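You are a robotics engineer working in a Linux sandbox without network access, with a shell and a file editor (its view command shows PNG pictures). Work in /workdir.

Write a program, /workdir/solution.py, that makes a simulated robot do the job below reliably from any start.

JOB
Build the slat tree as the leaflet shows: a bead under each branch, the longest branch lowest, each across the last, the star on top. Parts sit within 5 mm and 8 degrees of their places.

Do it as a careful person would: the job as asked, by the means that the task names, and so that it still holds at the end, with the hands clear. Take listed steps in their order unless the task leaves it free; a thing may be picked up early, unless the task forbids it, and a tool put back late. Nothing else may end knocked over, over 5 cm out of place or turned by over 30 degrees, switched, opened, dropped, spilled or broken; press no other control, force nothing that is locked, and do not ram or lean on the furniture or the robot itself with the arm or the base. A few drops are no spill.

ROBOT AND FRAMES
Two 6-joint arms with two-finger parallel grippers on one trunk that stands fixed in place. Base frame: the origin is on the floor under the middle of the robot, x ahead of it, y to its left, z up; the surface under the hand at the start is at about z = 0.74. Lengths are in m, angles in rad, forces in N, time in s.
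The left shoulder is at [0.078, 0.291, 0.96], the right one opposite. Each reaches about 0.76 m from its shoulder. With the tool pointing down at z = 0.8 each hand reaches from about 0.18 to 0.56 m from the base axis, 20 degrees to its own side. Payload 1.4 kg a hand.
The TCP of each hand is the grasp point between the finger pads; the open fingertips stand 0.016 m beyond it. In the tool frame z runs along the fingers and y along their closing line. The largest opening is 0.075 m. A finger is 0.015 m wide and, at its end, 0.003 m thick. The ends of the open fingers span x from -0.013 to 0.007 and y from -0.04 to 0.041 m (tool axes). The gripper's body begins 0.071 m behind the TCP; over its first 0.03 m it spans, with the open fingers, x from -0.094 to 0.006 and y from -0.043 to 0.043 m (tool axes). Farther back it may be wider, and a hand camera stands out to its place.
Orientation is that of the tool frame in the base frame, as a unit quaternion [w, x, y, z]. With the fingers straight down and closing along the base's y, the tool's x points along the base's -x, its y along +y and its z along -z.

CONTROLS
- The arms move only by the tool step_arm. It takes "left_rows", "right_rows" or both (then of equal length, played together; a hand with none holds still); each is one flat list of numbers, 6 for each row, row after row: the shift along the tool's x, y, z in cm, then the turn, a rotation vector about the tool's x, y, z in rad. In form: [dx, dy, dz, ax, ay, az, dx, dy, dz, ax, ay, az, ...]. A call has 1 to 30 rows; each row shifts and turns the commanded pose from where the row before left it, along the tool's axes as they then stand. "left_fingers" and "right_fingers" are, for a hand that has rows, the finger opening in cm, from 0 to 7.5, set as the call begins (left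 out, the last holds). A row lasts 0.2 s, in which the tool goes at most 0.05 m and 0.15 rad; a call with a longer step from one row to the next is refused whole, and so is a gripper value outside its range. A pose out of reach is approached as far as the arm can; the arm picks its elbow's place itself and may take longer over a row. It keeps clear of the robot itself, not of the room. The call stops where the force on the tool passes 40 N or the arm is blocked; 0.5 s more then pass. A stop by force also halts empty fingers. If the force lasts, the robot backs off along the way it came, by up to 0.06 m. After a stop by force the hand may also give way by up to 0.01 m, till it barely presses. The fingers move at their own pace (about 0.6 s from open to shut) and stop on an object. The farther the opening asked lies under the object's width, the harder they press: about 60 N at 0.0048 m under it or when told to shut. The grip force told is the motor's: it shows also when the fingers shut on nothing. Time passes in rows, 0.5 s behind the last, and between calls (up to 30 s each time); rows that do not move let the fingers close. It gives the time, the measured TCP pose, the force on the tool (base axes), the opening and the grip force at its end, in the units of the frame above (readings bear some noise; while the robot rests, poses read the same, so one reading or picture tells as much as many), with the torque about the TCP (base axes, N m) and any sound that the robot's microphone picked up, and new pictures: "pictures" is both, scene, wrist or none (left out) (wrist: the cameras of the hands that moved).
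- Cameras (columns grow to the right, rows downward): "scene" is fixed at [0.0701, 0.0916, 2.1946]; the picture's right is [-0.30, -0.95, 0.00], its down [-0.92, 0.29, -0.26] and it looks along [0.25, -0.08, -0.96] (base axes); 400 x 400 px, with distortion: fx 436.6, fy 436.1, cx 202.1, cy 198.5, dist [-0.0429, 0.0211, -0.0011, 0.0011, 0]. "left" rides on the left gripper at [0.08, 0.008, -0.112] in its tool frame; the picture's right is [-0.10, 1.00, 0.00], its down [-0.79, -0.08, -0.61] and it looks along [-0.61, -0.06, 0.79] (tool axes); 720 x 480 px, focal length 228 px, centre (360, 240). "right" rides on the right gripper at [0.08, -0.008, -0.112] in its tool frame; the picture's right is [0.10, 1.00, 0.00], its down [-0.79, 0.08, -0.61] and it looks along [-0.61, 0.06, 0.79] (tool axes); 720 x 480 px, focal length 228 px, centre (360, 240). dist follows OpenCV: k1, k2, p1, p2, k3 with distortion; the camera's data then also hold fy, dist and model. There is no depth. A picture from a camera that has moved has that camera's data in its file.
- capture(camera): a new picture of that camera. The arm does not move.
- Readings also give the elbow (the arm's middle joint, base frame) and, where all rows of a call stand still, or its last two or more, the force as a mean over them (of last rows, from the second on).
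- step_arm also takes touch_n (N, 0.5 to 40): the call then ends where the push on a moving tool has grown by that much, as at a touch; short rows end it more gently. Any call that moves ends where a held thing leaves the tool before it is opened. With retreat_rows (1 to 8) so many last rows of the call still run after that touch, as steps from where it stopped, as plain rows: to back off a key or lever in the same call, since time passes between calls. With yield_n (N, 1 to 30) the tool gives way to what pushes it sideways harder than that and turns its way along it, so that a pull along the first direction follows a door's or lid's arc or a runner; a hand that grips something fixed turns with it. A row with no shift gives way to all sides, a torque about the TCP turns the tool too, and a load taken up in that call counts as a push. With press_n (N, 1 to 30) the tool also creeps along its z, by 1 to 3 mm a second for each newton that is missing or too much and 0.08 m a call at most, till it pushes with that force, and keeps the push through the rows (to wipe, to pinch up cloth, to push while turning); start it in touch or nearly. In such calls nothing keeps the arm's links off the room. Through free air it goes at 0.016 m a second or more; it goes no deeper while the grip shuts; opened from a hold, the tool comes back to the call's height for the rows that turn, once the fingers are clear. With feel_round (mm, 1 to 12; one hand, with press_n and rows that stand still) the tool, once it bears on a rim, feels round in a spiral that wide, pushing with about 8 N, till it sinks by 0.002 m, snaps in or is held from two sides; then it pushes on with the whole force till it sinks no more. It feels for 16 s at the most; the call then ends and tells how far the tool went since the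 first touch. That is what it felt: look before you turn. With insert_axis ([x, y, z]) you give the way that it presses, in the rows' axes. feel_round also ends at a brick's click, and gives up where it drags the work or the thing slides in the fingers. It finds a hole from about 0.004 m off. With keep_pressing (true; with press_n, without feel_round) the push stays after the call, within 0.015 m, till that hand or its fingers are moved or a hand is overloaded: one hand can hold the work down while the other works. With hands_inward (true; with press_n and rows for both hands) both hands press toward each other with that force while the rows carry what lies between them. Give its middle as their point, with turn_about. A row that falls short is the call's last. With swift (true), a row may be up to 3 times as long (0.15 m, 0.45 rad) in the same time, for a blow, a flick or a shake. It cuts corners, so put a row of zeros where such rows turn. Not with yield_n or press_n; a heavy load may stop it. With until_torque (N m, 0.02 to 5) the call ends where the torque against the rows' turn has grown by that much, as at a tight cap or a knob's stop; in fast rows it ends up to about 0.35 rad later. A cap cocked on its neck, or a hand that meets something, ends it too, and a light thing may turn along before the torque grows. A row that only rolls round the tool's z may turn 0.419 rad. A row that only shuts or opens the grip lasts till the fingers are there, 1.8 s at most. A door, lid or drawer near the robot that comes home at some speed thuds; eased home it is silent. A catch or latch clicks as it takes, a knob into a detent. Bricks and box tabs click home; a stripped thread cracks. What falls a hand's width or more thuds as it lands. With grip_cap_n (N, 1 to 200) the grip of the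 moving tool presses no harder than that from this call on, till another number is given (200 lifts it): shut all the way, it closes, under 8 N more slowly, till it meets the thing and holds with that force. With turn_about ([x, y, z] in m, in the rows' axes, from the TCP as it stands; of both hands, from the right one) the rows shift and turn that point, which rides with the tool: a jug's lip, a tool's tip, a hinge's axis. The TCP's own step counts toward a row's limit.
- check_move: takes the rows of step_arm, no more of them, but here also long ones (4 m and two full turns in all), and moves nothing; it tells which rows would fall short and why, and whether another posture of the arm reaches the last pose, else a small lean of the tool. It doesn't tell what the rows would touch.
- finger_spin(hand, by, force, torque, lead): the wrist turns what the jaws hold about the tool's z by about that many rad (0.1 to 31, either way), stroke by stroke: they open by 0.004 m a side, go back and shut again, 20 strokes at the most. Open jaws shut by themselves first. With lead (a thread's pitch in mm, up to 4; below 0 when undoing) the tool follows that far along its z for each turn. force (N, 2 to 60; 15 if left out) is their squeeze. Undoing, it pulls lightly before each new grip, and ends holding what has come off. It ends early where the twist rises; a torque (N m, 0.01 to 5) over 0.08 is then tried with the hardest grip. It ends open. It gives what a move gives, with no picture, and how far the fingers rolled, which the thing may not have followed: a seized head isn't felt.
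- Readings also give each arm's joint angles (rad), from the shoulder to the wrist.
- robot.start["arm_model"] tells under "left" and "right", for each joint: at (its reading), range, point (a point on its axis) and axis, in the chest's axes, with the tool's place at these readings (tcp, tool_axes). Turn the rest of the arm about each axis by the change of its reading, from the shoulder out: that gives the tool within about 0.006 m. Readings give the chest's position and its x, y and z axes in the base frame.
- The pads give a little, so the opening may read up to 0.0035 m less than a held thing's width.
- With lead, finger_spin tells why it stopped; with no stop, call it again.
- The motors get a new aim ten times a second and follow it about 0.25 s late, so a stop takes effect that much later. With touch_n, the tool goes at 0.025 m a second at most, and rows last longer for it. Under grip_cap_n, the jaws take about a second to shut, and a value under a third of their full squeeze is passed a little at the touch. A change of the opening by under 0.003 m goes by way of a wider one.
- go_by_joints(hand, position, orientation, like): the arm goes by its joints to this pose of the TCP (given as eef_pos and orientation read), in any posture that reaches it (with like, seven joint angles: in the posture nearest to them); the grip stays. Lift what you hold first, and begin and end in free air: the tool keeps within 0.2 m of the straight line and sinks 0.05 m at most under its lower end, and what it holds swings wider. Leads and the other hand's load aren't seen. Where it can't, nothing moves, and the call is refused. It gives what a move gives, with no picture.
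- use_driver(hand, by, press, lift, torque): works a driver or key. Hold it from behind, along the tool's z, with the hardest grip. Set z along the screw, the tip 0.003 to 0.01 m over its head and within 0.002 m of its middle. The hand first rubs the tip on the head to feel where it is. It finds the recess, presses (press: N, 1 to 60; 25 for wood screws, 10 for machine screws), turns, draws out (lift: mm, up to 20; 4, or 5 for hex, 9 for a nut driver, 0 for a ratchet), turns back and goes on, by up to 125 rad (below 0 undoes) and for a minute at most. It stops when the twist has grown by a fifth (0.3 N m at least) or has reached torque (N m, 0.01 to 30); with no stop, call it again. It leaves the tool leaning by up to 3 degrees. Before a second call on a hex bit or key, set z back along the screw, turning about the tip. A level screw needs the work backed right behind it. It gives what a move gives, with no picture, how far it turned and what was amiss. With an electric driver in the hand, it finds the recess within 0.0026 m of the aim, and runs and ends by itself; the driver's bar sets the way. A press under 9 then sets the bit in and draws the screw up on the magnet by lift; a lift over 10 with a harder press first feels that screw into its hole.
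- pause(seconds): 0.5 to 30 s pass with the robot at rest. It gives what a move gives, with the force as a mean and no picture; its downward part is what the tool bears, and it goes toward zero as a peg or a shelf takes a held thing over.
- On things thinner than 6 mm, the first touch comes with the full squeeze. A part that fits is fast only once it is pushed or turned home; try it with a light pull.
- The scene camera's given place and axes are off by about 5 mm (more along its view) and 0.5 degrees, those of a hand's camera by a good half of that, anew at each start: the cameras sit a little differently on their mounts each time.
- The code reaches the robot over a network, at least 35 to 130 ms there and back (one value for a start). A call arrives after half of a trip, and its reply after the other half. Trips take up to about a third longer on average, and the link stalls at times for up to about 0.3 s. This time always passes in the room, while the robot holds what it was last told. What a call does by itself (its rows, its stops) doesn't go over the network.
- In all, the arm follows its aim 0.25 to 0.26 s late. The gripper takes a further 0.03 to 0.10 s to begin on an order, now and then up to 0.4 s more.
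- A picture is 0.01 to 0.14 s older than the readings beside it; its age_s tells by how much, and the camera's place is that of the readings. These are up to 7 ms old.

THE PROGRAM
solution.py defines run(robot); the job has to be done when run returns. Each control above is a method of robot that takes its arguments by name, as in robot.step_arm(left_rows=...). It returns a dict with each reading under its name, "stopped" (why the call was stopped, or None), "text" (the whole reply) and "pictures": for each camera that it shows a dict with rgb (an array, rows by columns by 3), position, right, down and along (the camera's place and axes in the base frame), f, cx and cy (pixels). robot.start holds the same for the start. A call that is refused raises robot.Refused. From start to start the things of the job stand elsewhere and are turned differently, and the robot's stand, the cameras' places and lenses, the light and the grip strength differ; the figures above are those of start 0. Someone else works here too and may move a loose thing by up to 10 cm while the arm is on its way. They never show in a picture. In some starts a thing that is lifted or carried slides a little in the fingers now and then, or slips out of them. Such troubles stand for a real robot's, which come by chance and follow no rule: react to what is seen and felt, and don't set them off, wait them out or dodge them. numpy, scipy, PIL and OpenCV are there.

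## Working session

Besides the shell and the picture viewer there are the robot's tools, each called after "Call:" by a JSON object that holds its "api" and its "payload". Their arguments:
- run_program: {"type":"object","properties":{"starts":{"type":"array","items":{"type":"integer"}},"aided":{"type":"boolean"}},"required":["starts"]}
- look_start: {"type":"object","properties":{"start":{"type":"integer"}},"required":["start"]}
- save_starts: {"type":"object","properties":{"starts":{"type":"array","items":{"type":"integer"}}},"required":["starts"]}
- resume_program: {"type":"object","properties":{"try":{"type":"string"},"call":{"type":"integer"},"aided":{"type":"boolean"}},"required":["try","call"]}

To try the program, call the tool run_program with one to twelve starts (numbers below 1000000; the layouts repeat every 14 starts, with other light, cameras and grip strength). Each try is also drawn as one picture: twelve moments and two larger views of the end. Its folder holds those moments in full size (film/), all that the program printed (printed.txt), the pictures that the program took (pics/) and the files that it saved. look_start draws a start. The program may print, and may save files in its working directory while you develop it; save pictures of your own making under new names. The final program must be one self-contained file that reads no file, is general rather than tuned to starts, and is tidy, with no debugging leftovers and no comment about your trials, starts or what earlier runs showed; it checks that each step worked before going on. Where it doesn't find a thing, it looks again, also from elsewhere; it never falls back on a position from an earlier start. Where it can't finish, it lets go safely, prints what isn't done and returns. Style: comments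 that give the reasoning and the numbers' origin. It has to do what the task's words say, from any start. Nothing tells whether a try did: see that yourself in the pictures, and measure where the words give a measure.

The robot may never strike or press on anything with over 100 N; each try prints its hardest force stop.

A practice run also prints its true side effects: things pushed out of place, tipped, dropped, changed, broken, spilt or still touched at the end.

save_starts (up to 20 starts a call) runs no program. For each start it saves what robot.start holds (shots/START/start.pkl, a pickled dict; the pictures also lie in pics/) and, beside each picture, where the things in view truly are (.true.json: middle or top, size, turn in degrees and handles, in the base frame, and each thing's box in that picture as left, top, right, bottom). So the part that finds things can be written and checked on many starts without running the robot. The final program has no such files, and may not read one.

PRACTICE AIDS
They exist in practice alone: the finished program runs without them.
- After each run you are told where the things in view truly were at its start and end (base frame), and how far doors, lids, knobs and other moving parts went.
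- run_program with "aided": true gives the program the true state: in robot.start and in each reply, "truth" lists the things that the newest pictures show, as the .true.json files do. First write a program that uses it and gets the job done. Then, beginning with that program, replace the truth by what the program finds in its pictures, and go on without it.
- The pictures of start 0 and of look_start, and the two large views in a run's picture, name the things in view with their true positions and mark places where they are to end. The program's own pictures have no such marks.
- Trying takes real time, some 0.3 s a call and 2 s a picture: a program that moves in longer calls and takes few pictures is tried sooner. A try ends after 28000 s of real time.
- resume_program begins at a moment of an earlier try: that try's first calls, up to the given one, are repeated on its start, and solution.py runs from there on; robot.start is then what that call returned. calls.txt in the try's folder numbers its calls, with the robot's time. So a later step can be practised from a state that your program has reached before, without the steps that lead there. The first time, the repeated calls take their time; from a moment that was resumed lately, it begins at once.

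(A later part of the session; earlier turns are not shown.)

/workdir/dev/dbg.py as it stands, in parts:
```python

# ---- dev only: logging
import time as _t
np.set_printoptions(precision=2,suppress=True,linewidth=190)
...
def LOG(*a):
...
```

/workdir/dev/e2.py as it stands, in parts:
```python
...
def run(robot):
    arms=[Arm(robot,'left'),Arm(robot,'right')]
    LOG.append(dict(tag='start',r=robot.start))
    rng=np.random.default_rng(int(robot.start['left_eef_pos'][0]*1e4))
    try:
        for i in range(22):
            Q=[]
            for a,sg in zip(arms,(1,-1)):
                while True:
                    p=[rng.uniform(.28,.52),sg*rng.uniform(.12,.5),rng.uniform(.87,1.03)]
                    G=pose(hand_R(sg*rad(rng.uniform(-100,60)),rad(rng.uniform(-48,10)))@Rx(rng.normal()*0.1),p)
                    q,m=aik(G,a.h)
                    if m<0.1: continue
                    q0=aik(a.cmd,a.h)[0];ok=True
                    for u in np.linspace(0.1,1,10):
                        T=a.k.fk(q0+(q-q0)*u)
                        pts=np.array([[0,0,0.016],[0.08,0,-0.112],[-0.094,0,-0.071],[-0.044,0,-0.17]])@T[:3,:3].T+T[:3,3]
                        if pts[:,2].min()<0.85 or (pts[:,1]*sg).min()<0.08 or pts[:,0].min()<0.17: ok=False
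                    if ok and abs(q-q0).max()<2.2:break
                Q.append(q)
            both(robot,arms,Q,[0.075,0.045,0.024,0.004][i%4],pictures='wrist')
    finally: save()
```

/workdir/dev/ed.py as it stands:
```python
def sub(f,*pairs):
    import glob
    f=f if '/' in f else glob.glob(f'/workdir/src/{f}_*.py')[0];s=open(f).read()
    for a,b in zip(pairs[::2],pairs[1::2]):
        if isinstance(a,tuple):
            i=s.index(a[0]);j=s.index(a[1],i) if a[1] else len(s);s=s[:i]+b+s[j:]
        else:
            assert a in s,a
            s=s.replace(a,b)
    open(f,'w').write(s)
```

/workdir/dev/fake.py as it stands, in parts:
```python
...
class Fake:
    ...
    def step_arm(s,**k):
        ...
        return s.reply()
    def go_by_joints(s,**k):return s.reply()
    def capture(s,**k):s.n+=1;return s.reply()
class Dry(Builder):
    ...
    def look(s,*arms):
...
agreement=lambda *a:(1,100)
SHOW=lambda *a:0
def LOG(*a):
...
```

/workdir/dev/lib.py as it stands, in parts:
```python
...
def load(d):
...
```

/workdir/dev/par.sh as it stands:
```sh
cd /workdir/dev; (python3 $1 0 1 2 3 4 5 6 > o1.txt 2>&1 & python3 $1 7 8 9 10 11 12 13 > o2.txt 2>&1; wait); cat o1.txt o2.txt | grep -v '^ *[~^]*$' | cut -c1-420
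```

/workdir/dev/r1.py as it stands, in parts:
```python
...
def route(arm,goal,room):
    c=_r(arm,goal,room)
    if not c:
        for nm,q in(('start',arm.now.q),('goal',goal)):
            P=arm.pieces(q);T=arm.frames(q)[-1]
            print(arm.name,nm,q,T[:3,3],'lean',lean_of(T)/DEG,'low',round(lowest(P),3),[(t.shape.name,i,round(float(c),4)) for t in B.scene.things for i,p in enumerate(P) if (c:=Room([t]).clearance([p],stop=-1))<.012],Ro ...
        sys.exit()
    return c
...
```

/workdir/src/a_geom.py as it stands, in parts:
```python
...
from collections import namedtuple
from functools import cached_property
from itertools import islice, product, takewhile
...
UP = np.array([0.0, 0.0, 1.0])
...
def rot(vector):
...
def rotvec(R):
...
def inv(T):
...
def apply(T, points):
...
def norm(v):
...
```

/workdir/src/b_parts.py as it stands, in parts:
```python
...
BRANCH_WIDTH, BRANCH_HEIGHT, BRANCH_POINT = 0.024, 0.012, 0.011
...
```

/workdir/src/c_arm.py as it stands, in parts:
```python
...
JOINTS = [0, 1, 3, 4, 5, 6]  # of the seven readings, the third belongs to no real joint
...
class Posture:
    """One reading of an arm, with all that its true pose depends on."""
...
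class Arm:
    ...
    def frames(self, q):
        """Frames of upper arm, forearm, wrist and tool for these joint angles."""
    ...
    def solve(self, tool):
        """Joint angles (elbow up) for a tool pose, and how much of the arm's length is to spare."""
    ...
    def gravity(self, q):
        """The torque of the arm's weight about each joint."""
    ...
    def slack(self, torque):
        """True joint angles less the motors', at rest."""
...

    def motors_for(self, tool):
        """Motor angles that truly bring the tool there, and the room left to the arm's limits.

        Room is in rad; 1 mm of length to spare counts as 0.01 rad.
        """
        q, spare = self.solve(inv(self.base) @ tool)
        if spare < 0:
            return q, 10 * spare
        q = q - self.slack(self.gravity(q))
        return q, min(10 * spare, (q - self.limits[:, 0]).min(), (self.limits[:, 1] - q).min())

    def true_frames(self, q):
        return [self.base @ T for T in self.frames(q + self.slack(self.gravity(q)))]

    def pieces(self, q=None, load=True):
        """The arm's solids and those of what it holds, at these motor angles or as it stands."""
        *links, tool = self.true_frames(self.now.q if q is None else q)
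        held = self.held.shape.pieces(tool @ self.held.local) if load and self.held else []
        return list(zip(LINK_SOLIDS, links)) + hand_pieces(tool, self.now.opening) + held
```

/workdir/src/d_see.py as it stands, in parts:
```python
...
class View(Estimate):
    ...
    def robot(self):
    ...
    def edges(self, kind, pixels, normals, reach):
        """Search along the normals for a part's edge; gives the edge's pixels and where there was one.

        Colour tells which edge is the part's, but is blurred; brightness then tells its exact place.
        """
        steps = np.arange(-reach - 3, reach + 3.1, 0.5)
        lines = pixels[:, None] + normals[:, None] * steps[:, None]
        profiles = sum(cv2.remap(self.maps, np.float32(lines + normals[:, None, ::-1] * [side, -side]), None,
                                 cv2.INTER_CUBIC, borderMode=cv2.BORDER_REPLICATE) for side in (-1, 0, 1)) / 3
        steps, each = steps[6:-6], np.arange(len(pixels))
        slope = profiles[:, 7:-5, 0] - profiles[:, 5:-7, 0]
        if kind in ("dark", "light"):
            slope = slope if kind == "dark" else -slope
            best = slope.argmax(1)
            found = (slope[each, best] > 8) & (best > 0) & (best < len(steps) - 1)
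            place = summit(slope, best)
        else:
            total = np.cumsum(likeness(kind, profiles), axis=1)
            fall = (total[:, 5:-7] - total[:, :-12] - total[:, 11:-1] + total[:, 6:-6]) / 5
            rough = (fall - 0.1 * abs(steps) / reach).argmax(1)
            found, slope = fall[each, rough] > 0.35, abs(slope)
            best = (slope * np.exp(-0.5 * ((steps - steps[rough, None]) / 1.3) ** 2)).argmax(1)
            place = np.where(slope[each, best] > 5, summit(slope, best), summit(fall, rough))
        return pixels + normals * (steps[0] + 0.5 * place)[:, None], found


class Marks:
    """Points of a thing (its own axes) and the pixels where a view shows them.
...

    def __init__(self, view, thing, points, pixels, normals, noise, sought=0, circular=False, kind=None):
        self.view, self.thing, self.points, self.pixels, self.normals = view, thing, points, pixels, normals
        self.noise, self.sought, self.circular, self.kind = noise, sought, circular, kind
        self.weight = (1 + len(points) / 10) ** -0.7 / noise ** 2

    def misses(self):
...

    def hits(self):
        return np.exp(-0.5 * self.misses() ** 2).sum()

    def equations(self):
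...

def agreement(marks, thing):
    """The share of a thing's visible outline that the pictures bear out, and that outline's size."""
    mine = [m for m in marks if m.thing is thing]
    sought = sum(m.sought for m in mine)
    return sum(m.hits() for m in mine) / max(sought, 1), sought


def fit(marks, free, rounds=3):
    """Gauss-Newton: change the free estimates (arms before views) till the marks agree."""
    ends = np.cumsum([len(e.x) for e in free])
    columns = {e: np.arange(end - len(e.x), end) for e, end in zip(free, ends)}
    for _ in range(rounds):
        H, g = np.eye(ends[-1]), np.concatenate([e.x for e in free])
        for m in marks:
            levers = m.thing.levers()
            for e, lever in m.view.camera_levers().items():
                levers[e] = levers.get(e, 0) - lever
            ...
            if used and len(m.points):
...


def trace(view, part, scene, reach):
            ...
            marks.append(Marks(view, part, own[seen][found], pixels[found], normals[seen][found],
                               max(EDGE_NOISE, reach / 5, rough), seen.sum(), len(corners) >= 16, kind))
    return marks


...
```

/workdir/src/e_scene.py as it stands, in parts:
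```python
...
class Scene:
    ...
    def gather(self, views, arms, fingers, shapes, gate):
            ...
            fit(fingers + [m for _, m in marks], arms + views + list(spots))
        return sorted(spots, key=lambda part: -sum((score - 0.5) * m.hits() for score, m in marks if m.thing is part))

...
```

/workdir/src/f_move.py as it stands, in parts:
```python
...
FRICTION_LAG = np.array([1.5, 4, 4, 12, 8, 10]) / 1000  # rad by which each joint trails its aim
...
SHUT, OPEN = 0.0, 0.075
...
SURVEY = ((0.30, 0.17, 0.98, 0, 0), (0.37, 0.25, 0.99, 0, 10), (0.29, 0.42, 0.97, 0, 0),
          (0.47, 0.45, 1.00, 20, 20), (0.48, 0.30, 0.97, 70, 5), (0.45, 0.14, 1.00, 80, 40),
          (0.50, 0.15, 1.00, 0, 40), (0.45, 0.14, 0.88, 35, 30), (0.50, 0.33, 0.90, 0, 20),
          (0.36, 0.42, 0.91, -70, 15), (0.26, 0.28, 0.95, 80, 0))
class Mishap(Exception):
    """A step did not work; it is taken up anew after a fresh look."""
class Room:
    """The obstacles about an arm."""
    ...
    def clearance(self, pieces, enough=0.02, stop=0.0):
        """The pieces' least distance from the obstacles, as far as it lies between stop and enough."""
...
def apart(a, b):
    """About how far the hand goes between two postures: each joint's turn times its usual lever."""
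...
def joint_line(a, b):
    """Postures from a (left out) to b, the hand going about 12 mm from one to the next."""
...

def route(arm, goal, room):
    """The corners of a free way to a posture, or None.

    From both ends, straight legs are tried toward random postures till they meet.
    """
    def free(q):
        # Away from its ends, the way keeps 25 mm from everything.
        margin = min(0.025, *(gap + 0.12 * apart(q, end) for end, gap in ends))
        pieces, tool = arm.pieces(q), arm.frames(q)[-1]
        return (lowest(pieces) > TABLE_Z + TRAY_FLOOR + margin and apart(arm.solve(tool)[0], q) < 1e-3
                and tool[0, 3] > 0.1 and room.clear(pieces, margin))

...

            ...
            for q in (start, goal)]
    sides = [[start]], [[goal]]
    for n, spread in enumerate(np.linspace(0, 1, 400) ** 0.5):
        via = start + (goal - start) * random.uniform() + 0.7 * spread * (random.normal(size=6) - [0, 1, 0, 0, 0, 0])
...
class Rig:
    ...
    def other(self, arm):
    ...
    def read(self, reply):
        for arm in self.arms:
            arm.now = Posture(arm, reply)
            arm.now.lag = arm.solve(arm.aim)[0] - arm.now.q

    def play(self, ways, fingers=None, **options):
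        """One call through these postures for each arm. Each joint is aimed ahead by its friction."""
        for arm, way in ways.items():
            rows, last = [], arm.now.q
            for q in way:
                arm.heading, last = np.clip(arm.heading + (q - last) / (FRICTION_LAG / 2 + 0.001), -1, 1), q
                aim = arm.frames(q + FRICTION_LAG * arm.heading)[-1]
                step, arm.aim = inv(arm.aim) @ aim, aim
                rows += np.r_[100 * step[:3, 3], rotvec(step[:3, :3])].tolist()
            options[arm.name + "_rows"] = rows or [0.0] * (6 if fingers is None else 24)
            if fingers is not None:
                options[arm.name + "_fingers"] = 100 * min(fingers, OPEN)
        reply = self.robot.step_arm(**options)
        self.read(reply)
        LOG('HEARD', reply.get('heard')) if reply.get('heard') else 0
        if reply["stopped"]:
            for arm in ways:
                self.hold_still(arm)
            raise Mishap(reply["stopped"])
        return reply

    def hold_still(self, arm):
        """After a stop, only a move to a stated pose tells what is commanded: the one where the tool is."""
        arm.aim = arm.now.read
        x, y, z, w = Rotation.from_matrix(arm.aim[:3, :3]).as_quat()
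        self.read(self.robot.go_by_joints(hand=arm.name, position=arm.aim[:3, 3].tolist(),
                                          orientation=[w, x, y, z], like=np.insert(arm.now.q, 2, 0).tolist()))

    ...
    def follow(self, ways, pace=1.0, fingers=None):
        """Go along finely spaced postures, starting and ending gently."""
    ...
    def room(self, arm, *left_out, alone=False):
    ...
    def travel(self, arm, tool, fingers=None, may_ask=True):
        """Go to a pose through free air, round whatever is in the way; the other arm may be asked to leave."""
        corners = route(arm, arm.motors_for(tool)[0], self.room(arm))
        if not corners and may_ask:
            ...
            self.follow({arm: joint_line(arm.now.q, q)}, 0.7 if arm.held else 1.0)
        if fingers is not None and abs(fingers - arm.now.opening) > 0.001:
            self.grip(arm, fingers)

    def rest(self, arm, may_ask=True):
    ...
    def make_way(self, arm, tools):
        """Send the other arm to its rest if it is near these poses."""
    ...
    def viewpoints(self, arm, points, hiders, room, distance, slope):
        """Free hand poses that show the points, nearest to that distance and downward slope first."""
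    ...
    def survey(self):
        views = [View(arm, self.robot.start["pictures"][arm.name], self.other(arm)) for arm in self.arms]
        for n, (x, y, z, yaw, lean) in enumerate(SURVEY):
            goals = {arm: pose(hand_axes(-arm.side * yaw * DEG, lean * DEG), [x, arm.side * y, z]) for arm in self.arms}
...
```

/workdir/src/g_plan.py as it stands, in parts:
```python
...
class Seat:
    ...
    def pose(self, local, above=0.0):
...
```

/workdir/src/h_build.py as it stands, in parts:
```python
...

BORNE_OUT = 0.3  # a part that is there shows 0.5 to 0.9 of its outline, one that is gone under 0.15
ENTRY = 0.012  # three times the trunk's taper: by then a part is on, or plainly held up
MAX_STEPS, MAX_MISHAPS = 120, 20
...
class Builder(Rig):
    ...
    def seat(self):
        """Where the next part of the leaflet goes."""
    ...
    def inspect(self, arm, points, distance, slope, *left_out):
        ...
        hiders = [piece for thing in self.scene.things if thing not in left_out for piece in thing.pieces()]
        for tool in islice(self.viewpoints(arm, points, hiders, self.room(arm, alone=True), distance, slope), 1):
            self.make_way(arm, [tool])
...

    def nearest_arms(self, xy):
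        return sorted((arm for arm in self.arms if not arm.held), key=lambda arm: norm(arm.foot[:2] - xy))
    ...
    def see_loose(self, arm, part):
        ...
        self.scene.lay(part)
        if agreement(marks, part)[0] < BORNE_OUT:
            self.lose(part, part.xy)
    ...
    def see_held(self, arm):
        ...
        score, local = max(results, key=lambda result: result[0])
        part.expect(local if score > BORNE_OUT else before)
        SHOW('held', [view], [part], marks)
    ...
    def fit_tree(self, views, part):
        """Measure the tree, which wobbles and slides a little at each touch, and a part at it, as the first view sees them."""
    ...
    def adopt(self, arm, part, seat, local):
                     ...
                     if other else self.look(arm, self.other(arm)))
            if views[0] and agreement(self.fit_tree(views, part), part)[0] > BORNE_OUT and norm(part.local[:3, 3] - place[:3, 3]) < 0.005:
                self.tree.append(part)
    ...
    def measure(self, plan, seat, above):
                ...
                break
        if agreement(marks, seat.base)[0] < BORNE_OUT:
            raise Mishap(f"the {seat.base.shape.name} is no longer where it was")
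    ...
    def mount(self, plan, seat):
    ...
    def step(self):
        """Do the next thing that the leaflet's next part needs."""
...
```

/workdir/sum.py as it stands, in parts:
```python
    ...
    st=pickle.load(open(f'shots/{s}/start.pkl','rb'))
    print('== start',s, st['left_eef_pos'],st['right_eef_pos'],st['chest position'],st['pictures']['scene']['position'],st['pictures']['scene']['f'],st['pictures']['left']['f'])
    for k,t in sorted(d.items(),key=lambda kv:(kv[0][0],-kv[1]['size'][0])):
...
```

```bash
cd /workdir && L=runs/010_start14/log.txt; n=$(grep -n 'take star' $L | head -1 | cut -d: -f1); sed -n "$n,$((n+32))p" $L | sed 's/stand [^|]*|//; s/ yaw [^|]*//' | cut -c1-170; grep -c HEARD $L; ls runs/010_start14/show* | awk -F_ '$3>=420 && $3<470' | xargs -n1 basename | tr '\n' ' '
```

```text
[477 82s] take star right 52.0 0.7356
[481 82s] before star 0.84/75
[482 82s] settle [0.74 2.53 1.03]
[483 82s] settle [0.33 0.93 1.01]
[484 82s] width 0.0131 0.014
[486 82s] held star 0.74/74
[486 82s] in hand 1 [-0.14  1.07 -2.94] [-0.32 -4.8  -1.95]
[486 82s] mount star 0.5668
[492 83s] tree  trunk 0.96/34 d[-6.8  1.1 -1.2] tilt 0.6/1| star 0.77/108
[492 83s] off 0.02 [1.5  2.05 0.24] [ 1.18  4.02 -1.57] [ -7.8 -10.   -4.2]
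[494 83s] tree  trunk 0.93/23 d[-6.8  1.1 -0.6] tilt 0.6/1| star 0.81/108
[494 83s] off 0.007 [ 1.23  3.29 -3.15] [-0.5   0.9   0.38] [6.8 7.  4.5]
[496 83s] tree  trunk 0.87/22 d[-6.4  0.3 -0.9] tilt 0.6/1| star 0.81/109
[496 84s] off 0.007 [ 0.86  3.37 -3.5 ] [-0.15  1.83 -0.42] [8.7 8.7 4.4]
[498 84s] tree  trunk 0.87/21 d[-6.6  0.7 -0.6] tilt 0.5/1| star 0.81/108
[498 84s] off 0.007 [ 1.84  2.77 -3.56] [-0.51 -0.83  0.5 ] [7.7 6.7 3.1]
[500 84s] tree  trunk 0.96/34 d[-4.8 -1.4 -1. ] tilt 0.6/1| star 0.80/108
[500 84s] off 0.007 [0.37 4.72 4.06] [ 0.86 -1.   -0.68] [-7.9 -8.2 -4.5]
[502 85s] tree  trunk 0.91/32 d[-4.7 -1.7 -0.8] tilt 0.5/1| star 0.79/107
[502 85s] off 0.007 [2.43 2.86 1.01] [-0.75 -0.39  0.38] [-0.8  0.  -0.3]
[504 85s] tree  trunk 0.86/17 d[-4.4 -1.8 -1.2] tilt 0.6/1| star 0.83/107
[504 85s] off 0.007 [ 1.47  1.58 -5.68] [-0.64  0.99 -0.33] [ 3.8  2.7 -0.5]
[506 85s] tree  trunk 0.00/0 d[-6.  -0.8 -0.5] tilt 0.7/1| star 0.76/82
[507 85s] MISHAP the star did not go on
[508 85s] held star 0.83/64
[508 85s] in hand 1 [-1.05 -0.14  1.34] [ 0.36 -0.96  1.19]
[508 86s] mount star 0.501
[511 86s] tree  trunk 0.87/37 d[-4.6 -1.  -0.7] tilt 0.6/0| star 0.84/121
[511 86s] off 0.02 [1.09 5.51 1.72] [-0.17  1.61 -0.56] [-1.  -1.  -0.7]
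[513 86s] tree  trunk 0.93/23 d[-5.5 -0.7 -0.7] tilt 0.4/0| star 0.82/124
[513 86s] off 0.007 [ 2.53  3.68 -3.39] [-0.49  0.61  0.6 ] [7.9 9.  4.4]
[515 87s] tree  trunk 0.87/24 d[-7.1  0.9 -0.9] tilt 0.5/0| star 0.83/124
[515 87s] off 0.007 [ 2.92  1.64 -3.15] [-0.46  0.05  0.51] [8.2 8.5 3.1]
0
show_0421_before.jpg show_0428_held.jpg show_0433_tree.jpg show_0435_tree.jpg show_0437_tree.jpg show_0439_tree.jpg show_0441_tree.jpg show_0443_tree.jpg show_0445_tree.jpg show_0447_tree.jpg show_0451_tree.jpg show_0455_before.jpg show_0462_held.jpg show_0467_tree.jpg show_0469_tree.jpg 
```

```bash
cd /workdir && grep -E 'MISHAP|push|tip down|pulled|sighted|GONE|HEARD|put |before' runs/010_start22/log.txt | cut -c1-150 | head -56; echo; grep -B1 -A4 'before bead' runs/010_start19/log.txt | tail -6 | cut -c1-150
```

```text
[25 18s] before trunk 0.82/233 d[ 3.2 -1.7  0.4] tilt 90.0/90 yaw 0.0/-90 z0.749
[51 35s] before bead 0.86/61 d[ 2.4 -3.1 -0.1] tilt 0.0/0 yaw 89.2/2 z0.748
[57 43s] put bead 1.0769
[70 47s] before bead 0.24/30 d[32.9  0.2 31.5] tilt 0.0/65 yaw 159.3/-8 z0.752
[70 47s] MISHAP the bead is no longer where it was
[75 47s] sighted bead 0.6019 False [829.19  87.6  753.5 ] 168.3031 [0. 1. 0.]
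[75 47s] sighted bead 0.5801 True [387.01   5.03 752.73] -135.1352 [0. 1. 0.]
[77 52s] before bead 0.87/62 d[ 2.6  0.5 -0.3] tilt 0.0/0 yaw 36.3/-106 z0.748
[81 56s] put bead 0.8823
[95 60s] before bead 0.62/30 d[-0.5 -0.8  0.5] tilt 0.0/0 yaw 31.4/-111 z0.784
[117 63s] push 180 mm branch left
[121 64s] before branch 0.86/239 d[ 3.5 -2.5  0.2] tilt 0.0/0 yaw 84.9/85 z0.746
[126 64s] tip down [ 0.44 -0.59  3.77] [-6.2  1.7  3.3]
[127 64s] pulled [ 5.25 -0.45  4.9 ] [ 7.6 -3.3 -2.2] goal [596.14  59.56 746.27] 84.9894
[131 64s] sighted 180 mm branch 0.9317 True [604.38  61.36 746.71] 85.1915 [0. 0. 1.]
[135 64s] before branch 0.78/62 d[ 4.6 -3.6  0.3] tilt 0.0/0 yaw 84.9/85 z0.746
[156 65s] MISHAP the 180 mm branch did not go on
[177 68s] before bead 0.87/62 d[ 2.5 -1.9  0.1] tilt 0.0/0 yaw 175.4/-98 z0.748
[198 71s] push 158 mm branch left
[201 71s] before branch 0.51/203 d[-1.5 43.   1.5] tilt 0.0/0 yaw 90.4/-91 z0.75
[201 71s] MISHAP the 158 mm branch is no longer where it was
[204 71s] sighted 158 mm branch 0.9368 True [627.8  368.53 749.51] 89.394 [0. 0. 1.]
[204 73s] push 158 mm branch left
[207 73s] before branch 0.83/220 d[ 4.6 -0.  -0.7] tilt 0.0/0 yaw 89.4/-91 z0.75
[209 73s] tip down [0.72 0.84 2.45] [-8.2 -1.   5. ]
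[210 73s] pulled [ 6.11 -0.26  5.87] [ 6.1  0.  -1.1] goal [582.96 384.   749.51] 89.394
[214 73s] sighted 158 mm branch 0.9003 True [590.07 381.28 749.79] 87.3783 [0. 0. 1.]
[217 73s] before branch 0.85/183 d[ 4.7 -2.7  0.1] tilt 0.0/0 yaw 87.5/-92 z0.75
[222 74s] put 158 mm branch 0.8749
[230 74s] before branch 0.91/105 d[ 5.3 -2.4 -0.2] tilt 0.0/0 yaw 45.5/-134 z0.75
[256 77s] before bead 0.97/62 d[3.4 0.2 0.1] tilt 0.0/0 yaw 35.7/57 z0.752
[283 79s] before branch 0.96/93 d[3.3 1.7 0. ] tilt 0.0/0 yaw 80.7/-99 z0.746
[310 81s] before bead 0.85/62 d[ 3.1 -0.5 -0. ] tilt 0.0/0 yaw 132.6/77 z0.748
[334 83s] before branch 0.95/64 d[ 5.1 -2.5 -0.3] tilt 0.0/0 yaw 167.7/-12 z0.746
[362 86s] before bead 0.91/59 d[ 2.7 -3.4 -0.1] tilt 0.0/0 yaw 48.6/52 z0.748
[383 89s] push 92 mm branch left
[387 90s] before branch 0.91/141 d[ 3.5 -3.2 -0.1] tilt 0.0/0 yaw 73.7/-106 z0.746
[392 90s] tip down [0.99 0.08 2.99] [-7.4  1.1  3.4]
[393 90s] pulled [5.52 2.06 5.21] [ 7.3  0.6 -2.9] goal [570.77 192.9  746.2 ] 73.823
[397 90s] sighted 92 mm branch 0.9412 True [578.64 197.58 746.17] 75.6978 [0. 0. 1.]
[397 91s] push 92 mm branch left
[400 92s] before branch 0.92/140 d[ 3.4 -3.2 -0.2] tilt 0.0/0 yaw 75.9/-104 z0.746
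[402 92s] tip down [1.53 1.13 2.73] [-7.   1.8  7.1]
[403 92s] pulled [5.44 2.81 4.05] [ 3.9  0.4 -2.6] goal [560.4  186.75 746.17] 75.6978
[407 92s] sighted 92 mm branch 0.9418 True [565.86 192.09 745.48] 78.069 [0. 0. 1.]
[410 93s] before branch 0.88/139 d[ 5.  -0.1 -0.5] tilt 0.0/0 yaw 78.6/-102 z0.746
[414 94s] put 92 mm branch 0.9785
[426 95s] before branch 0.98/56 d[ 5.1 -0.8  0.1] tilt 0.0/0 yaw 2.1/-178 z0.746
[456 102s] before bead 0.91/61 d[ 3.2 -1.8  0. ] tilt 0.0/0 yaw 13.5/68 z0.748
[479 104s] before branch 0.89/107 d[ 3.7 -1.6 -0.1] tilt 0.0/0 yaw 106.3/-74 z0.746
[483 105s] put 70 mm branch 0.8638
[492 105s] before branch 0.93/64 d[ 3.1 -0.8 -0.3] tilt 0.0/0 yaw -23.5/156 z0.75
[514 108s] MISHAP no hand gets at the bead
[522 108s] sighted bead 0.5931 False [783.05   7.24 748.  ] 48.1801 [0. 0. 1.]
[539 110s] sighted bead 0.694 False [385.94  12.69 748.14] 80.0444 [0. 0. 1.]
[543 111s] sighted bead 0.6669 False [773.42  13.26 748.  ] 67.8383 [0. 0. 1.]

[63 28s] take bead left 58.0 0.7143
[66 29s] before bead 0.33/31 d[4.  1.5 0.7] tilt 0.0/0 yaw 18.6/-4 z0.784
[66 29s] MISHAP the bead is no longer where it was
[70 29s] search 
[75 29s] search 
[78 30s] search 
```

```bash
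cd /workdir/dev && cat > k6.py <<'E'
from lib import *
def calls(d):
    L=load(d);st=L[0][2];arms=[Arm(n,st) for n in('left','right')]
    for i,(n,k,r) in enumerate(L):
        if not isinstance(r,dict):continue
        for a in arms:
            rows=np.reshape(k.get(a.name+'_rows',[]),(-1,6));A=[a.solve(a.aim)[0]];q0=a.now.q
            for row in rows: a.aim=a.aim@pose(rot(row[3:]),row[:3]/100);A.append(a.solve(a.aim)[0])
            if n=='go_by_joints' and k['hand']==a.name:a.aim=a.now.read
            a.now=Posture(a,r)
            if len(rows):yield i,a,np.array(A),q0,a.now.q,rows,r
if __name__=='__main__':
  np.set_printoptions(precision=0,suppress=True,formatter={'float':lambda x:'%4.0f'%x})
  for i,a,A,q0,q,rows,r in calls('/workdir/runs/010_start14'):
    if 492<i<530 and a.name=='right' and rows.any():print(i,len(rows),'daim',(A[-1]-A[0])*1e3,'dq',(q-q0)*1e3,'lag',(A[-1]-q)*1e3,'F',a.now.force)
E
python3 k6.py; cd ..; python3 mm.py v1.png 3 1 - runs/010_start22/show_005[7-9]* runs/010_start22/show_006* runs/010_start22/show_0070* runs/010_start19/show_0066* runs/010_start22/show_0201*; sed -n '/^\[5[5-9]\|^\[6[0-9] /p' runs/010_start22/log.txt | head -12 | cut -c1-130
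```

```text
493 7 daim [  24 -124  298 -245   46  -75] dq [  20 -111  287 -231   38  -49] lag [   0  -24   34  -30   10  -16] F [   9    8    4]
495 3 daim [   1  -11   20  -17    5   14] dq [   1  -14   32  -25    8    2] lag [  -1  -22   22  -20    6   -4] F [   9    8    3]
497 5 daim [   4  -33   72  -69   11  -27] dq [   6  -25   53  -50   13  -12] lag [  -2  -27   37  -34    4  -18] F [   8    7    2]
499 3 daim [  -5   28  -66   83  -22   45] dq [  -5   13  -52   45   -8   16] lag [  -2  -12   23    4  -10   10] F [  -9   -8   -4]
501 3 daim [  -8   21  -32   27  -12  -36] dq [  -6   17  -23   14   -6  -16] lag [  -5  -11   20    8  -15  -12] F [  -2   -1    1]
503 3 daim [  -1  -11   15  -25    4   38] dq [  -3   -3   23   -8   -5   11] lag [  -3  -20   12  -11   -8   13] F [   6    7    3]
505 9 daim [   3  -28  130 -120    4  -22] dq [   2  -25  107 -100   -0   -1] lag [  -2  -23   36  -29   -5  -10] F [   6    6    3]
507 13 daim [   5   83 -271  235   18    7] dq [   4   79 -273  212    5   -2] lag [  -1  -19   37   -6    8   -1] F [  -8  -10   -6]
510 2 daim [  -6   50 -108   92  -34  -20] dq [  -6   44  -97   80  -17  -10] lag [  -2  -17   35   -1  -11  -12] F [  -3   -1   -1]
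512 6 daim [  -0  -88  219 -193   17  -22] dq [   2  -75  215 -162    6  -14] lag [  -5  -28   34  -31    3  -17] F [   9    9    4]
514 3 daim [   4   -3    6   -3   15   30] dq [   4  -11   20  -12   10    5] lag [  -4  -23   27  -21    6   10] F [   8    8    4]
516 2 daim [   7    5  -10   17    6   13] dq [   6    1  -15    3    5   16] lag [  -3  -19   31   -6    5    6] F [  -3   -3   -4]
518 3 daim [  -6    5  -14   33  -19   21] dq [  -5   11  -30   36   -2   19] lag [  -4  -26   50  -13  -10    5] F [   1    0    2]
520 3 daim [  -4  -19   44  -69   -4  -53] dq [  -2  -12   46  -45   -1  -30] lag [  -5  -32   45  -35  -12  -19] F [   8    9    4]
522 2 daim [  -2   16  -36   51   -5    2] dq [  -0    4  -19   11   -1   -1] lag [  -6  -20   28    5  -14  -16] F [   4    5    2]
524 2 daim [   0   -5   11  -27    1   -6] dq [  -1   -2   10   -3   -3  -12] lag [  -4  -24   32  -24  -11  -11] F [   7    8    2]
526 10 daim [   1  -12   95  -80    4   16] dq [   0  -12   95  -88   -0    1] lag [  -4  -25   34  -17   -9    4] F [   7    8    4]
528 13 daim [  -1  108 -316  252   -1    1] dq [  -3  107 -329  244   -1   -1] lag [  -1  -22   44   -7  -10    5] F [ -10   -8   -6]
[55 35s] width 0.0239 0.027
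[57 35s] held bead 0.78/57 d[ 5.2 -5.1 -1.1] tilt 7.4/4 yaw 89.1/-5 z0.782
[57 35s] in hand 1 [ 1.17  1.45 -0.37] [ 5.38  0.85 -3.97]
[57 43s] put bead 1.0769
[60 43s] held bead 0.00/45 d[14.2 -3.2 -4.1] tilt 2.0/4 yaw 159.1/65 z0.823
[60 43s] in hand 27 [-3.74 -1.25  5.87] [ 0.63 -2.04 -0.8 ]
[63 46s] take bead right 58.0 0.6812
[551 111s] sighted bead 0.6279 False [772.2   20.89 748.  ] 55.0326 [0. 0. 1.]
[551 111s] search 
[553 112s] sighted bead 0.5897 False [773.2  -24.82 748.  ] 139.1453 [0. 0. 1.]
[553 112s] sighted bead 0.5874 False [829.5   59.05 753.5 ] 160.0477 [0. 1. 0.]
[553 112s] search 
```

View /workdir/v1.png

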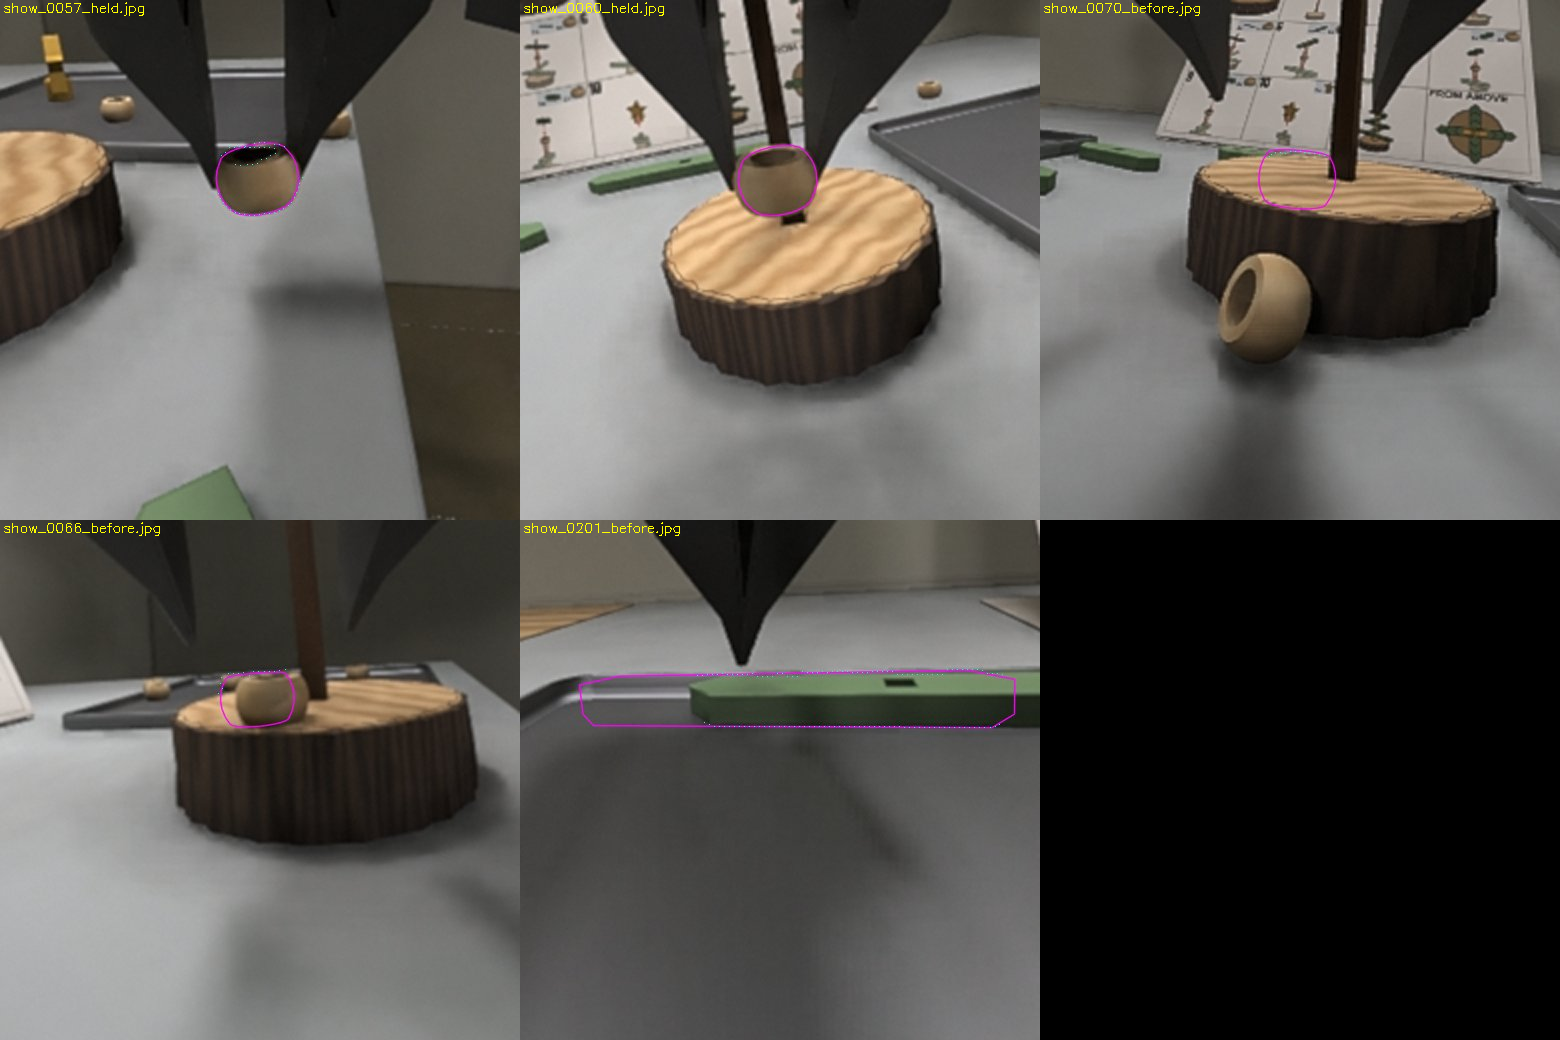

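```bash
cd /workdir/dev && cat > k7.py <<'E'
from k6 import *
np.set_printoptions(precision=0,suppress=True,formatter={'float':lambda x:'%3.0f'%x})
for d in sys.argv[1:]:
  R={'left':[],'right':[]}
  for i,a,A,q0,q,rows,r in calls('/workdir/runs/'+d):
    if rows.any():R[a.name].append(np.r_[i,(a.aim-a.now.read)[:3,3]*1e3,rotvec(a.aim[:3,:3]@a.now.read[:3,:3].T)*1e3])
    t=[l for l in r['text'].split('\n') if not l.split(':')[0] in r and l.strip()]
    if t and i<12:print(i,t[:2])
  for n,v in R.items():
    print(n,*[np.median(c,0) for c in np.array_split(np.array(v),9)])
L=load('/workdir/runs/010_start22')
for i in range(59,71):
    n,k,r=L[i];print(i,[x for x in k],np.array(r['right_eef_pos'])*1e3,np.array(r['left_eef_pos'])*1e3,r['right_gripper_width'],r['left_gripper_width'],[(q['centre'],q['tilt']) for q in r.get('truth',[]) if 'bead' in q['name'] and norm(np.subtract(q['centre'],[.41,0,.78]))<.07])
E
python3 k7.py 010_start14 | cut -c1-400
```

```text
left [ 45  -1  -0   0  -6   2  -7] [152   0  -2   1  -5  -3   2] [201  -1  -1  -0  -7   3   4] [280  -1   1   1  -5   1   2] [384  -2   2  -0   1   3   1] [460  -1   1   1  -1  -0  -1] [644  -0   1   2  -5  -4   1] [702  -0   1  -1  -2   2  -2] [759  -0   1   1  -2   4   0]
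right [ 26  -1   1  -0   5   2   1] [ 87  -0  -0  -0   0   2  -3] [186  -1   0  -0   4   1  -0] [302  -0  -1   0   2  -2  -2] [374  -1  -1   0   2   0   6] [482  -1  -2   1   6   1   4] [532  -2  -3   2   1   1   4] [582  -2  -3   3   2  -3   2] [664  -2  -3   0   6   2   7]
59 ['left_rows'] [300 -419 984] [404  14 830] 0.0218 0.0239 [([0.399, 0.01, 0.823], 4)]
60 ['pictures', 'left_rows'] [300 -419 984] [403  14 830] 0.0218 0.0239 [([0.399, 0.01, 0.823], 4)]
61 ['left_rows'] [300 -419 984] [413  16 797] 0.0218 0.0239 [([0.408, 0.013, 0.79], 6)]
62 ['grip_cap_n', 'left_rows', 'left_fingers'] [300 -419 984] [413  16 796] 0.0218 0.0408 [([0.384, 0.007, 0.752], 65)]
63 ['left_rows'] [300 -419 984] [398  16 832] 0.0218 0.0408 [([0.384, 0.007, 0.752], 65)]
64 ['left_rows'] [300 -419 984] [347 147 854] 0.0218 0.0408 [([0.384, 0.007, 0.752], 65)]
65 ['left_rows'] [300 -419 984] [299 417 980] 0.0218 0.0408 [([0.384, 0.007, 0.752], 65)]
66 ['right_rows'] [382 -243 865] [299 416 980] 0.0218 0.0408 [([0.384, 0.007, 0.752], 65)]
67 ['right_rows'] [406  -5 853] [299 416 980] 0.0218 0.0408 [([0.384, 0.007, 0.752], 65)]
68 ['right_rows'] [389   6 819] [299 416 980] 0.0218 0.0408 [([0.384, 0.007, 0.752], 65)]
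69 ['grip_cap_n', 'right_rows', 'right_fingers'] [390   7 820] [299 416 980] 0.0488 0.0408 [([0.384, 0.007, 0.752], 65)]
70 ['pictures', 'right_rows'] [390   8 820] [299 416 981] 0.0488 0.0408 [([0.384, 0.007, 0.752], 65)]
```

```bash
cd /workdir/dev && python3 - <<'E'
from k6 import *
L=load('/workdir/runs/010_start19');j=next(i for i,x in enumerate(L) if not isinstance(x[2],dict));print(j,L[j][2],np.reshape(L[j][1].get('left_rows'),(-1,6))[:2])
for i,a,A,q0,q,rows,r in calls('/workdir/runs/010_start19'):
    if j-7<i<j and a.name=='left':print(i,len(rows),A[-1],q,np.array(r['left_joint angles'])[JOINTS],a.now.read[:3,3],[l for l in r['text'].split('\n') if not l.split(':')[0] in r and l.strip()])
E
cat >> r1.py <<'E'
E
python3 - <<'E'
from ed import sub
sub('/workdir/dev/r1.py','        sys.exit()','''        for q in joint_line(arm.now.q,goal)[::3]:
            P=arm.pieces(q);print([(t.shape.name,i,round(float(c),3)) for t in B.scene.things for i,p in enumerate(P) if (c:=Room([t]).clearance([p],.03,stop=-1))<.026],round(apart(arm.solve(arm.frames(q)[-1])[0],q),4),end=' ')
        sys.exit()''')
E
python3 r1.py 3 | cut -c1-1500
```

```text
86 row 1 steps farther than a row can; nothing moved [[ 5.465  2.05  -0.605 -0.169 -0.019 -0.84 ]
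 [-1.361  0.347  0.161  0.    -0.031  0.052]]
80 1 [-1.278 -0.442  2.392  0.783  1.394 -0.552] [-1.275 -0.431  2.384  0.787  1.4   -0.542] [-1.274 -0.431  2.386  0.785  1.4   -0.543] [0.129 0.508 0.927] []
81 25 [ 0.295 -0.791  2.512  1.354  1.496 -1.447] [-0.279 -0.669  2.462  1.153  1.456 -1.119] [-0.279 -0.668  2.463  1.152  1.456 -1.119] [0.186 0.357 0.929] []
82 1 [ 0.295 -0.791  2.512  1.354  1.496 -1.447] [-0.279 -0.667  2.461  1.154  1.458 -1.121] [-0.279 -0.668  2.463  1.152  1.457 -1.121] [0.186 0.357 0.929] []
put bead; right start [ 1.017  0.456  2.3   -0.419  2.239  0.537] [0.351 0.008 0.814] lean 57.00496417860414 low 0.792 [] 0.02
right goal [ 1.049 -0.103  1.659  0.856  2.071  0.498] [ 0.293 -0.017  1.089] lean 49.14989442259278 low 0.955 [] 0.02
[('trunk', 3, 0.02), ('trunk', 6, 0.02), ('chest', 11, 0.022)] 0.0 [('trunk', 3, 0.018), ('trunk', 6, 0.025), ('chest', 11, 0.022)] 0.0 [('trunk', 3, 0.016), ('chest', 11, 0.025)] 0.0 [('trunk', 3, 0.015)] 0.0 [('trunk', 3, 0.015)] 0.0 [('trunk', 3, 0.017)] 0.0 [('trunk', 3, 0.019)] 0.0 [('trunk', 3, 0.023)] 0.0 [] 0.0 [] 0.0 [] 0.0 [] 0.0 [] 0.0 [] 0.0 
```

```bash
cd /workdir/dev && python3 - <<'E'
from ed import sub
sub('c',('    def motors_for(','    def true_frames'),'''    def motors_for(self, tool):
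        """Motor angles that truly bring the tool there, and the leeway left to the arm's limits.

        Leeway is in rad; 1 mm of length to spare, or of distance from the arm itself, counts as 0.01 rad.
        """
        q, spare = self.solve(inv(self.base) @ tool)
        if spare < 0:
            return q, 10 * spare
        if spare > 0.12:
            spare = min(spare, self.elbow_room(q))
        q = q - self.slack(self.gravity(q))
        return q, min(10 * spare, (q - self.limits[:, 0]).min(), (self.limits[:, 1] - q).min())

    def elbow_room(self, q):
        """How much nearer fingers and camera may come to the arm's foot or upper arm; the robot halts short of them."""
        upper, fore, _, tool = self.frames(q)
        spine = np.vstack([self.foot - 0.07 * UP, np.linspace(upper[:3, 3], fore[:3, 3], 6)])
        return min(np.linalg.norm(spine - apply(tool, point), axis=1).min() - needed
                   for point, needed in ((np.zeros(3), 0.14), (self.mount[:3, 3], 0.095)))

''')
sub('f',('    def play(','    def hold_still'),'''    def play(self, ways, fingers=None, **options):
        """One call through these postures for each arm. Each joint is aimed ahead by its friction."""
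        aims = {arm: arm.aim for arm in ways}
        for arm, way in ways.items():
            rows, last = [], arm.now.q
            for q in way:
                arm.heading, last = np.clip(arm.heading + (q - last) / (FRICTION_LAG / 2 + 0.001), -1, 1), q
                aim = arm.frames(q + FRICTION_LAG * arm.heading)[-1]
                step, aims[arm] = inv(aims[arm]) @ aim, aim
                rows += np.r_[100 * step[:3, 3], rotvec(step[:3, :3])].tolist()
            options[arm.name + "_rows"] = rows or [0.0] * (6 if fingers is None else 24)
            if fingers is not None:
                options[arm.name + "_fingers"] = 100 * min(fingers, OPEN)
        reply = self.robot.step_arm(**options)
        for arm in ways:
            arm.aim = aims[arm]
        self.read(reply)
        LOG('HEARD', reply.get('heard')) if reply.get('heard') else 0
        if reply["stopped"] or any(norm(arm.aim - arm.now.read) > 0.12 or norm((arm.aim - arm.now.read)[:3, 3]) > 0.025
                                   for arm in ways):
            for arm in ways:
                self.hold_still(arm)
            raise Mishap(reply["stopped"] or "an arm fell short of its way")
        return reply

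''','''"""After a stop, only a move''','''"""At the start or after a stop, only a move''',
'''        for n, (x, y, z, yaw, lean) in enumerate(SURVEY):''','''        for arm in self.arms:
            self.hold_still(arm)
        for n, (x, y, z, yaw, lean) in enumerate(SURVEY):''',
'def route(arm, goal, room):','def route(arm, goal, room, berth):',
'''        # Away from its ends, the way keeps 25 mm from everything.
        margin = min(0.025, ''','''        margin = min(berth, ''',
'''"""The corners of a free way to a posture, or None.
''','''"""The corners of a way to a posture that gives everything a berth (less near its ends), or None.
''','and tool[0, 3] > 0.1 and room','and tool[0, 3] > 0.1 and arm.elbow_room(q) > tightest and room',
'''    sides = [[start]]''','''    tightest = min(0, arm.elbow_room(start), arm.elbow_room(goal)) - 0.002
    sides = [[start]]''','np.linspace(0, 1, 400)','np.linspace(0, 1, 200)',
('        corners = route(arm','        if fingers is not None and'),'''        for berth, pace, ask in ((0.025, 1, False), (0.012, 0.4, False), (0.012, 0.4, may_ask)):
            if ask:
                self.rest(self.other(arm), may_ask=False)
            corners = route(arm, arm.motors_for(tool)[0], self.room(arm), berth)
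            if corners:
                break
        else:
            raise Mishap(f"the {arm.name} arm has no free way")
        for q in corners:
            self.follow({arm: joint_line(arm.now.q, q)}, pace * (0.7 if arm.held else 1.0))
''')
sub('d','''            found, slope = fall[each, rough] > 0.35, abs(slope)
            best = (slope * np.exp(-0.5 * ((steps - steps[rough, None]) / 1.3) ** 2)).argmax(1)
''','''            found, slope = fall[each, rough] > 0.35, abs(slope)
            # Before a thing of its own colour, a step of a sixth in brightness has to do; grain stays under that.
            alike = (total[:, 5:-7] - total[:, :-12] > 3) & (total[:, 11:-1] - total[:, 6:-6] > 3)
            contrast = alike * slope / (profiles[:, 6:-6, 0] + 20) * (1 - 0.3 * abs(steps) / reach)
            rough, found = np.where(found, rough, contrast.argmax(1)), found | (contrast.max(1) > 0.08)
            best = (slope * np.exp(-0.5 * ((steps - steps[rough, None]) / 1.3) ** 2)).argmax(1)
''',
'noise, sought=0, circular','noise, sought=np.zeros((0, 3)), circular',
'''    def hits(self):
        return np.exp(-0.5 * self.misses() ** 2).sum()
''','''    def hits(self):
        return np.exp(-0.5 * self.misses() ** 2)
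''',
('def agreement(','def fit('),'''def agreement(marks, thing, beyond=0.0):
    """The share of a thing's visible outline that the pictures bear out, and that outline's size.

    With beyond, only what lies farther than that from its middle counts.
    """
    mine = [m for m in marks if m.thing is thing]
    sought = sum((np.linalg.norm(m.sought, axis=1) > beyond).sum() for m in mine)
    return sum(m.hits() @ (np.linalg.norm(m.points, axis=1) > beyond) for m in mine) / max(sought, 1), sought


def borne_out(marks, part):
    """Whether a part is where it should be: then it shows 0.5 to 0.9 of its outline, else under 0.2.

    A slat that has moved along itself still shows its sides, so its ends must show too.
    """
    ends, size = agreement(marks, part, abs(part.shape.corners).max() - BRANCH_POINT)
    return agreement(marks, part)[0] > 0.3 and (ends > 0.25 or size < 8)


''','seen.sum(), len(corners)','own[seen], len(corners)')
sub('e','(score - 0.5) * m.hits()','(score - 0.5) * m.hits().sum()')
sub('h','''BORNE_OUT = 0.3  # a part that is there shows 0.5 to 0.9 of its outline, one that is gone under 0.15
''','','if agreement(marks, part)[0] < BORNE_OUT:','if not borne_out(marks, part):','score > BORNE_OUT','score > 0.45',
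'agreement(self.fit_tree(views, part), part)[0] > BORNE_OUT','borne_out(self.fit_tree(views, part), part)',
'if agreement(marks, seat.base)[0] < BORNE_OUT:','if above > seat.slide and agreement(marks, seat.base)[0] < 0.3:',
('        for tool in islice(self.viewpoints(arm','    def nearest_arms'),'''        for tool in islice(self.viewpoints(arm, points, hiders, self.room(arm, alone=True), distance, slope), 0, 4, 3):
            with suppress(Mishap):
                self.make_way(arm, [tool])
                self.travel(arm, tool, OPEN)
                return self.look(arm)[0]
        return None

''')
sub('a','from functools','from contextlib import suppress\nfrom functools')
sub('/workdir/dev/fake.py','def go_by_joints(s,**k):return s.reply()',"def go_by_joints(s,**k):s.arms[k['hand']].aim=s.rig.arms[k['hand']=='right'].aim;return s.reply()",'SHOW=lambda','lib.borne_out=lambda *a:True\nSHOW=lambda')
sub('/workdir/dev/dbg.py','# ---- dev only: logging','# ---- dev only: logging\nMAX_MISHAPS=6')
E
bash par.sh v3.py | grep -v 'no truth' | sed 's/shift.*max \[/max [/; s/twist.*\] \[(/[(/' | cut -c1-130;  bash par.sh fake.py | sed 's/put [^;]*; //g; s/push [^;]*; //g'
```

```text
0 12s n 17 max [0.9, 1.0]
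1 13s n 17 max [1.1, 1.5]
2 12s n 16 max [1.0, 0.9]
3 13s n 17 max [1.5, 1.2]
4 14s n 17 max [1.5, 1.1]
5 13s n 17 max [1.6, 1.8]
6 12s n 17 max [1.0, 1.6]
7 12s n 17 max [1.1, 1.0]
8 13s n 17 max [1.7, 1.1]
9 12s n 17 max [1.9, 1.5]
10 13s n 17 max [1.5, 1.4]
11 13s n 17 max [1.8, 1.3]
12 14s n 17 max [1.6, 1.8]
13 12s n 17 max [2.4, 1.3]
Traceback (most recent call last):
  File "/workdir/dev/fake.py", line 45, in <module>
    lib.borne_out=lambda *a:True
NameError: name 'lib' is not defined
Traceback (most recent call last):
  File "/workdir/dev/fake.py", line 45, in <module>
    lib.borne_out=lambda *a:True
NameError: name 'lib' is not defined
```

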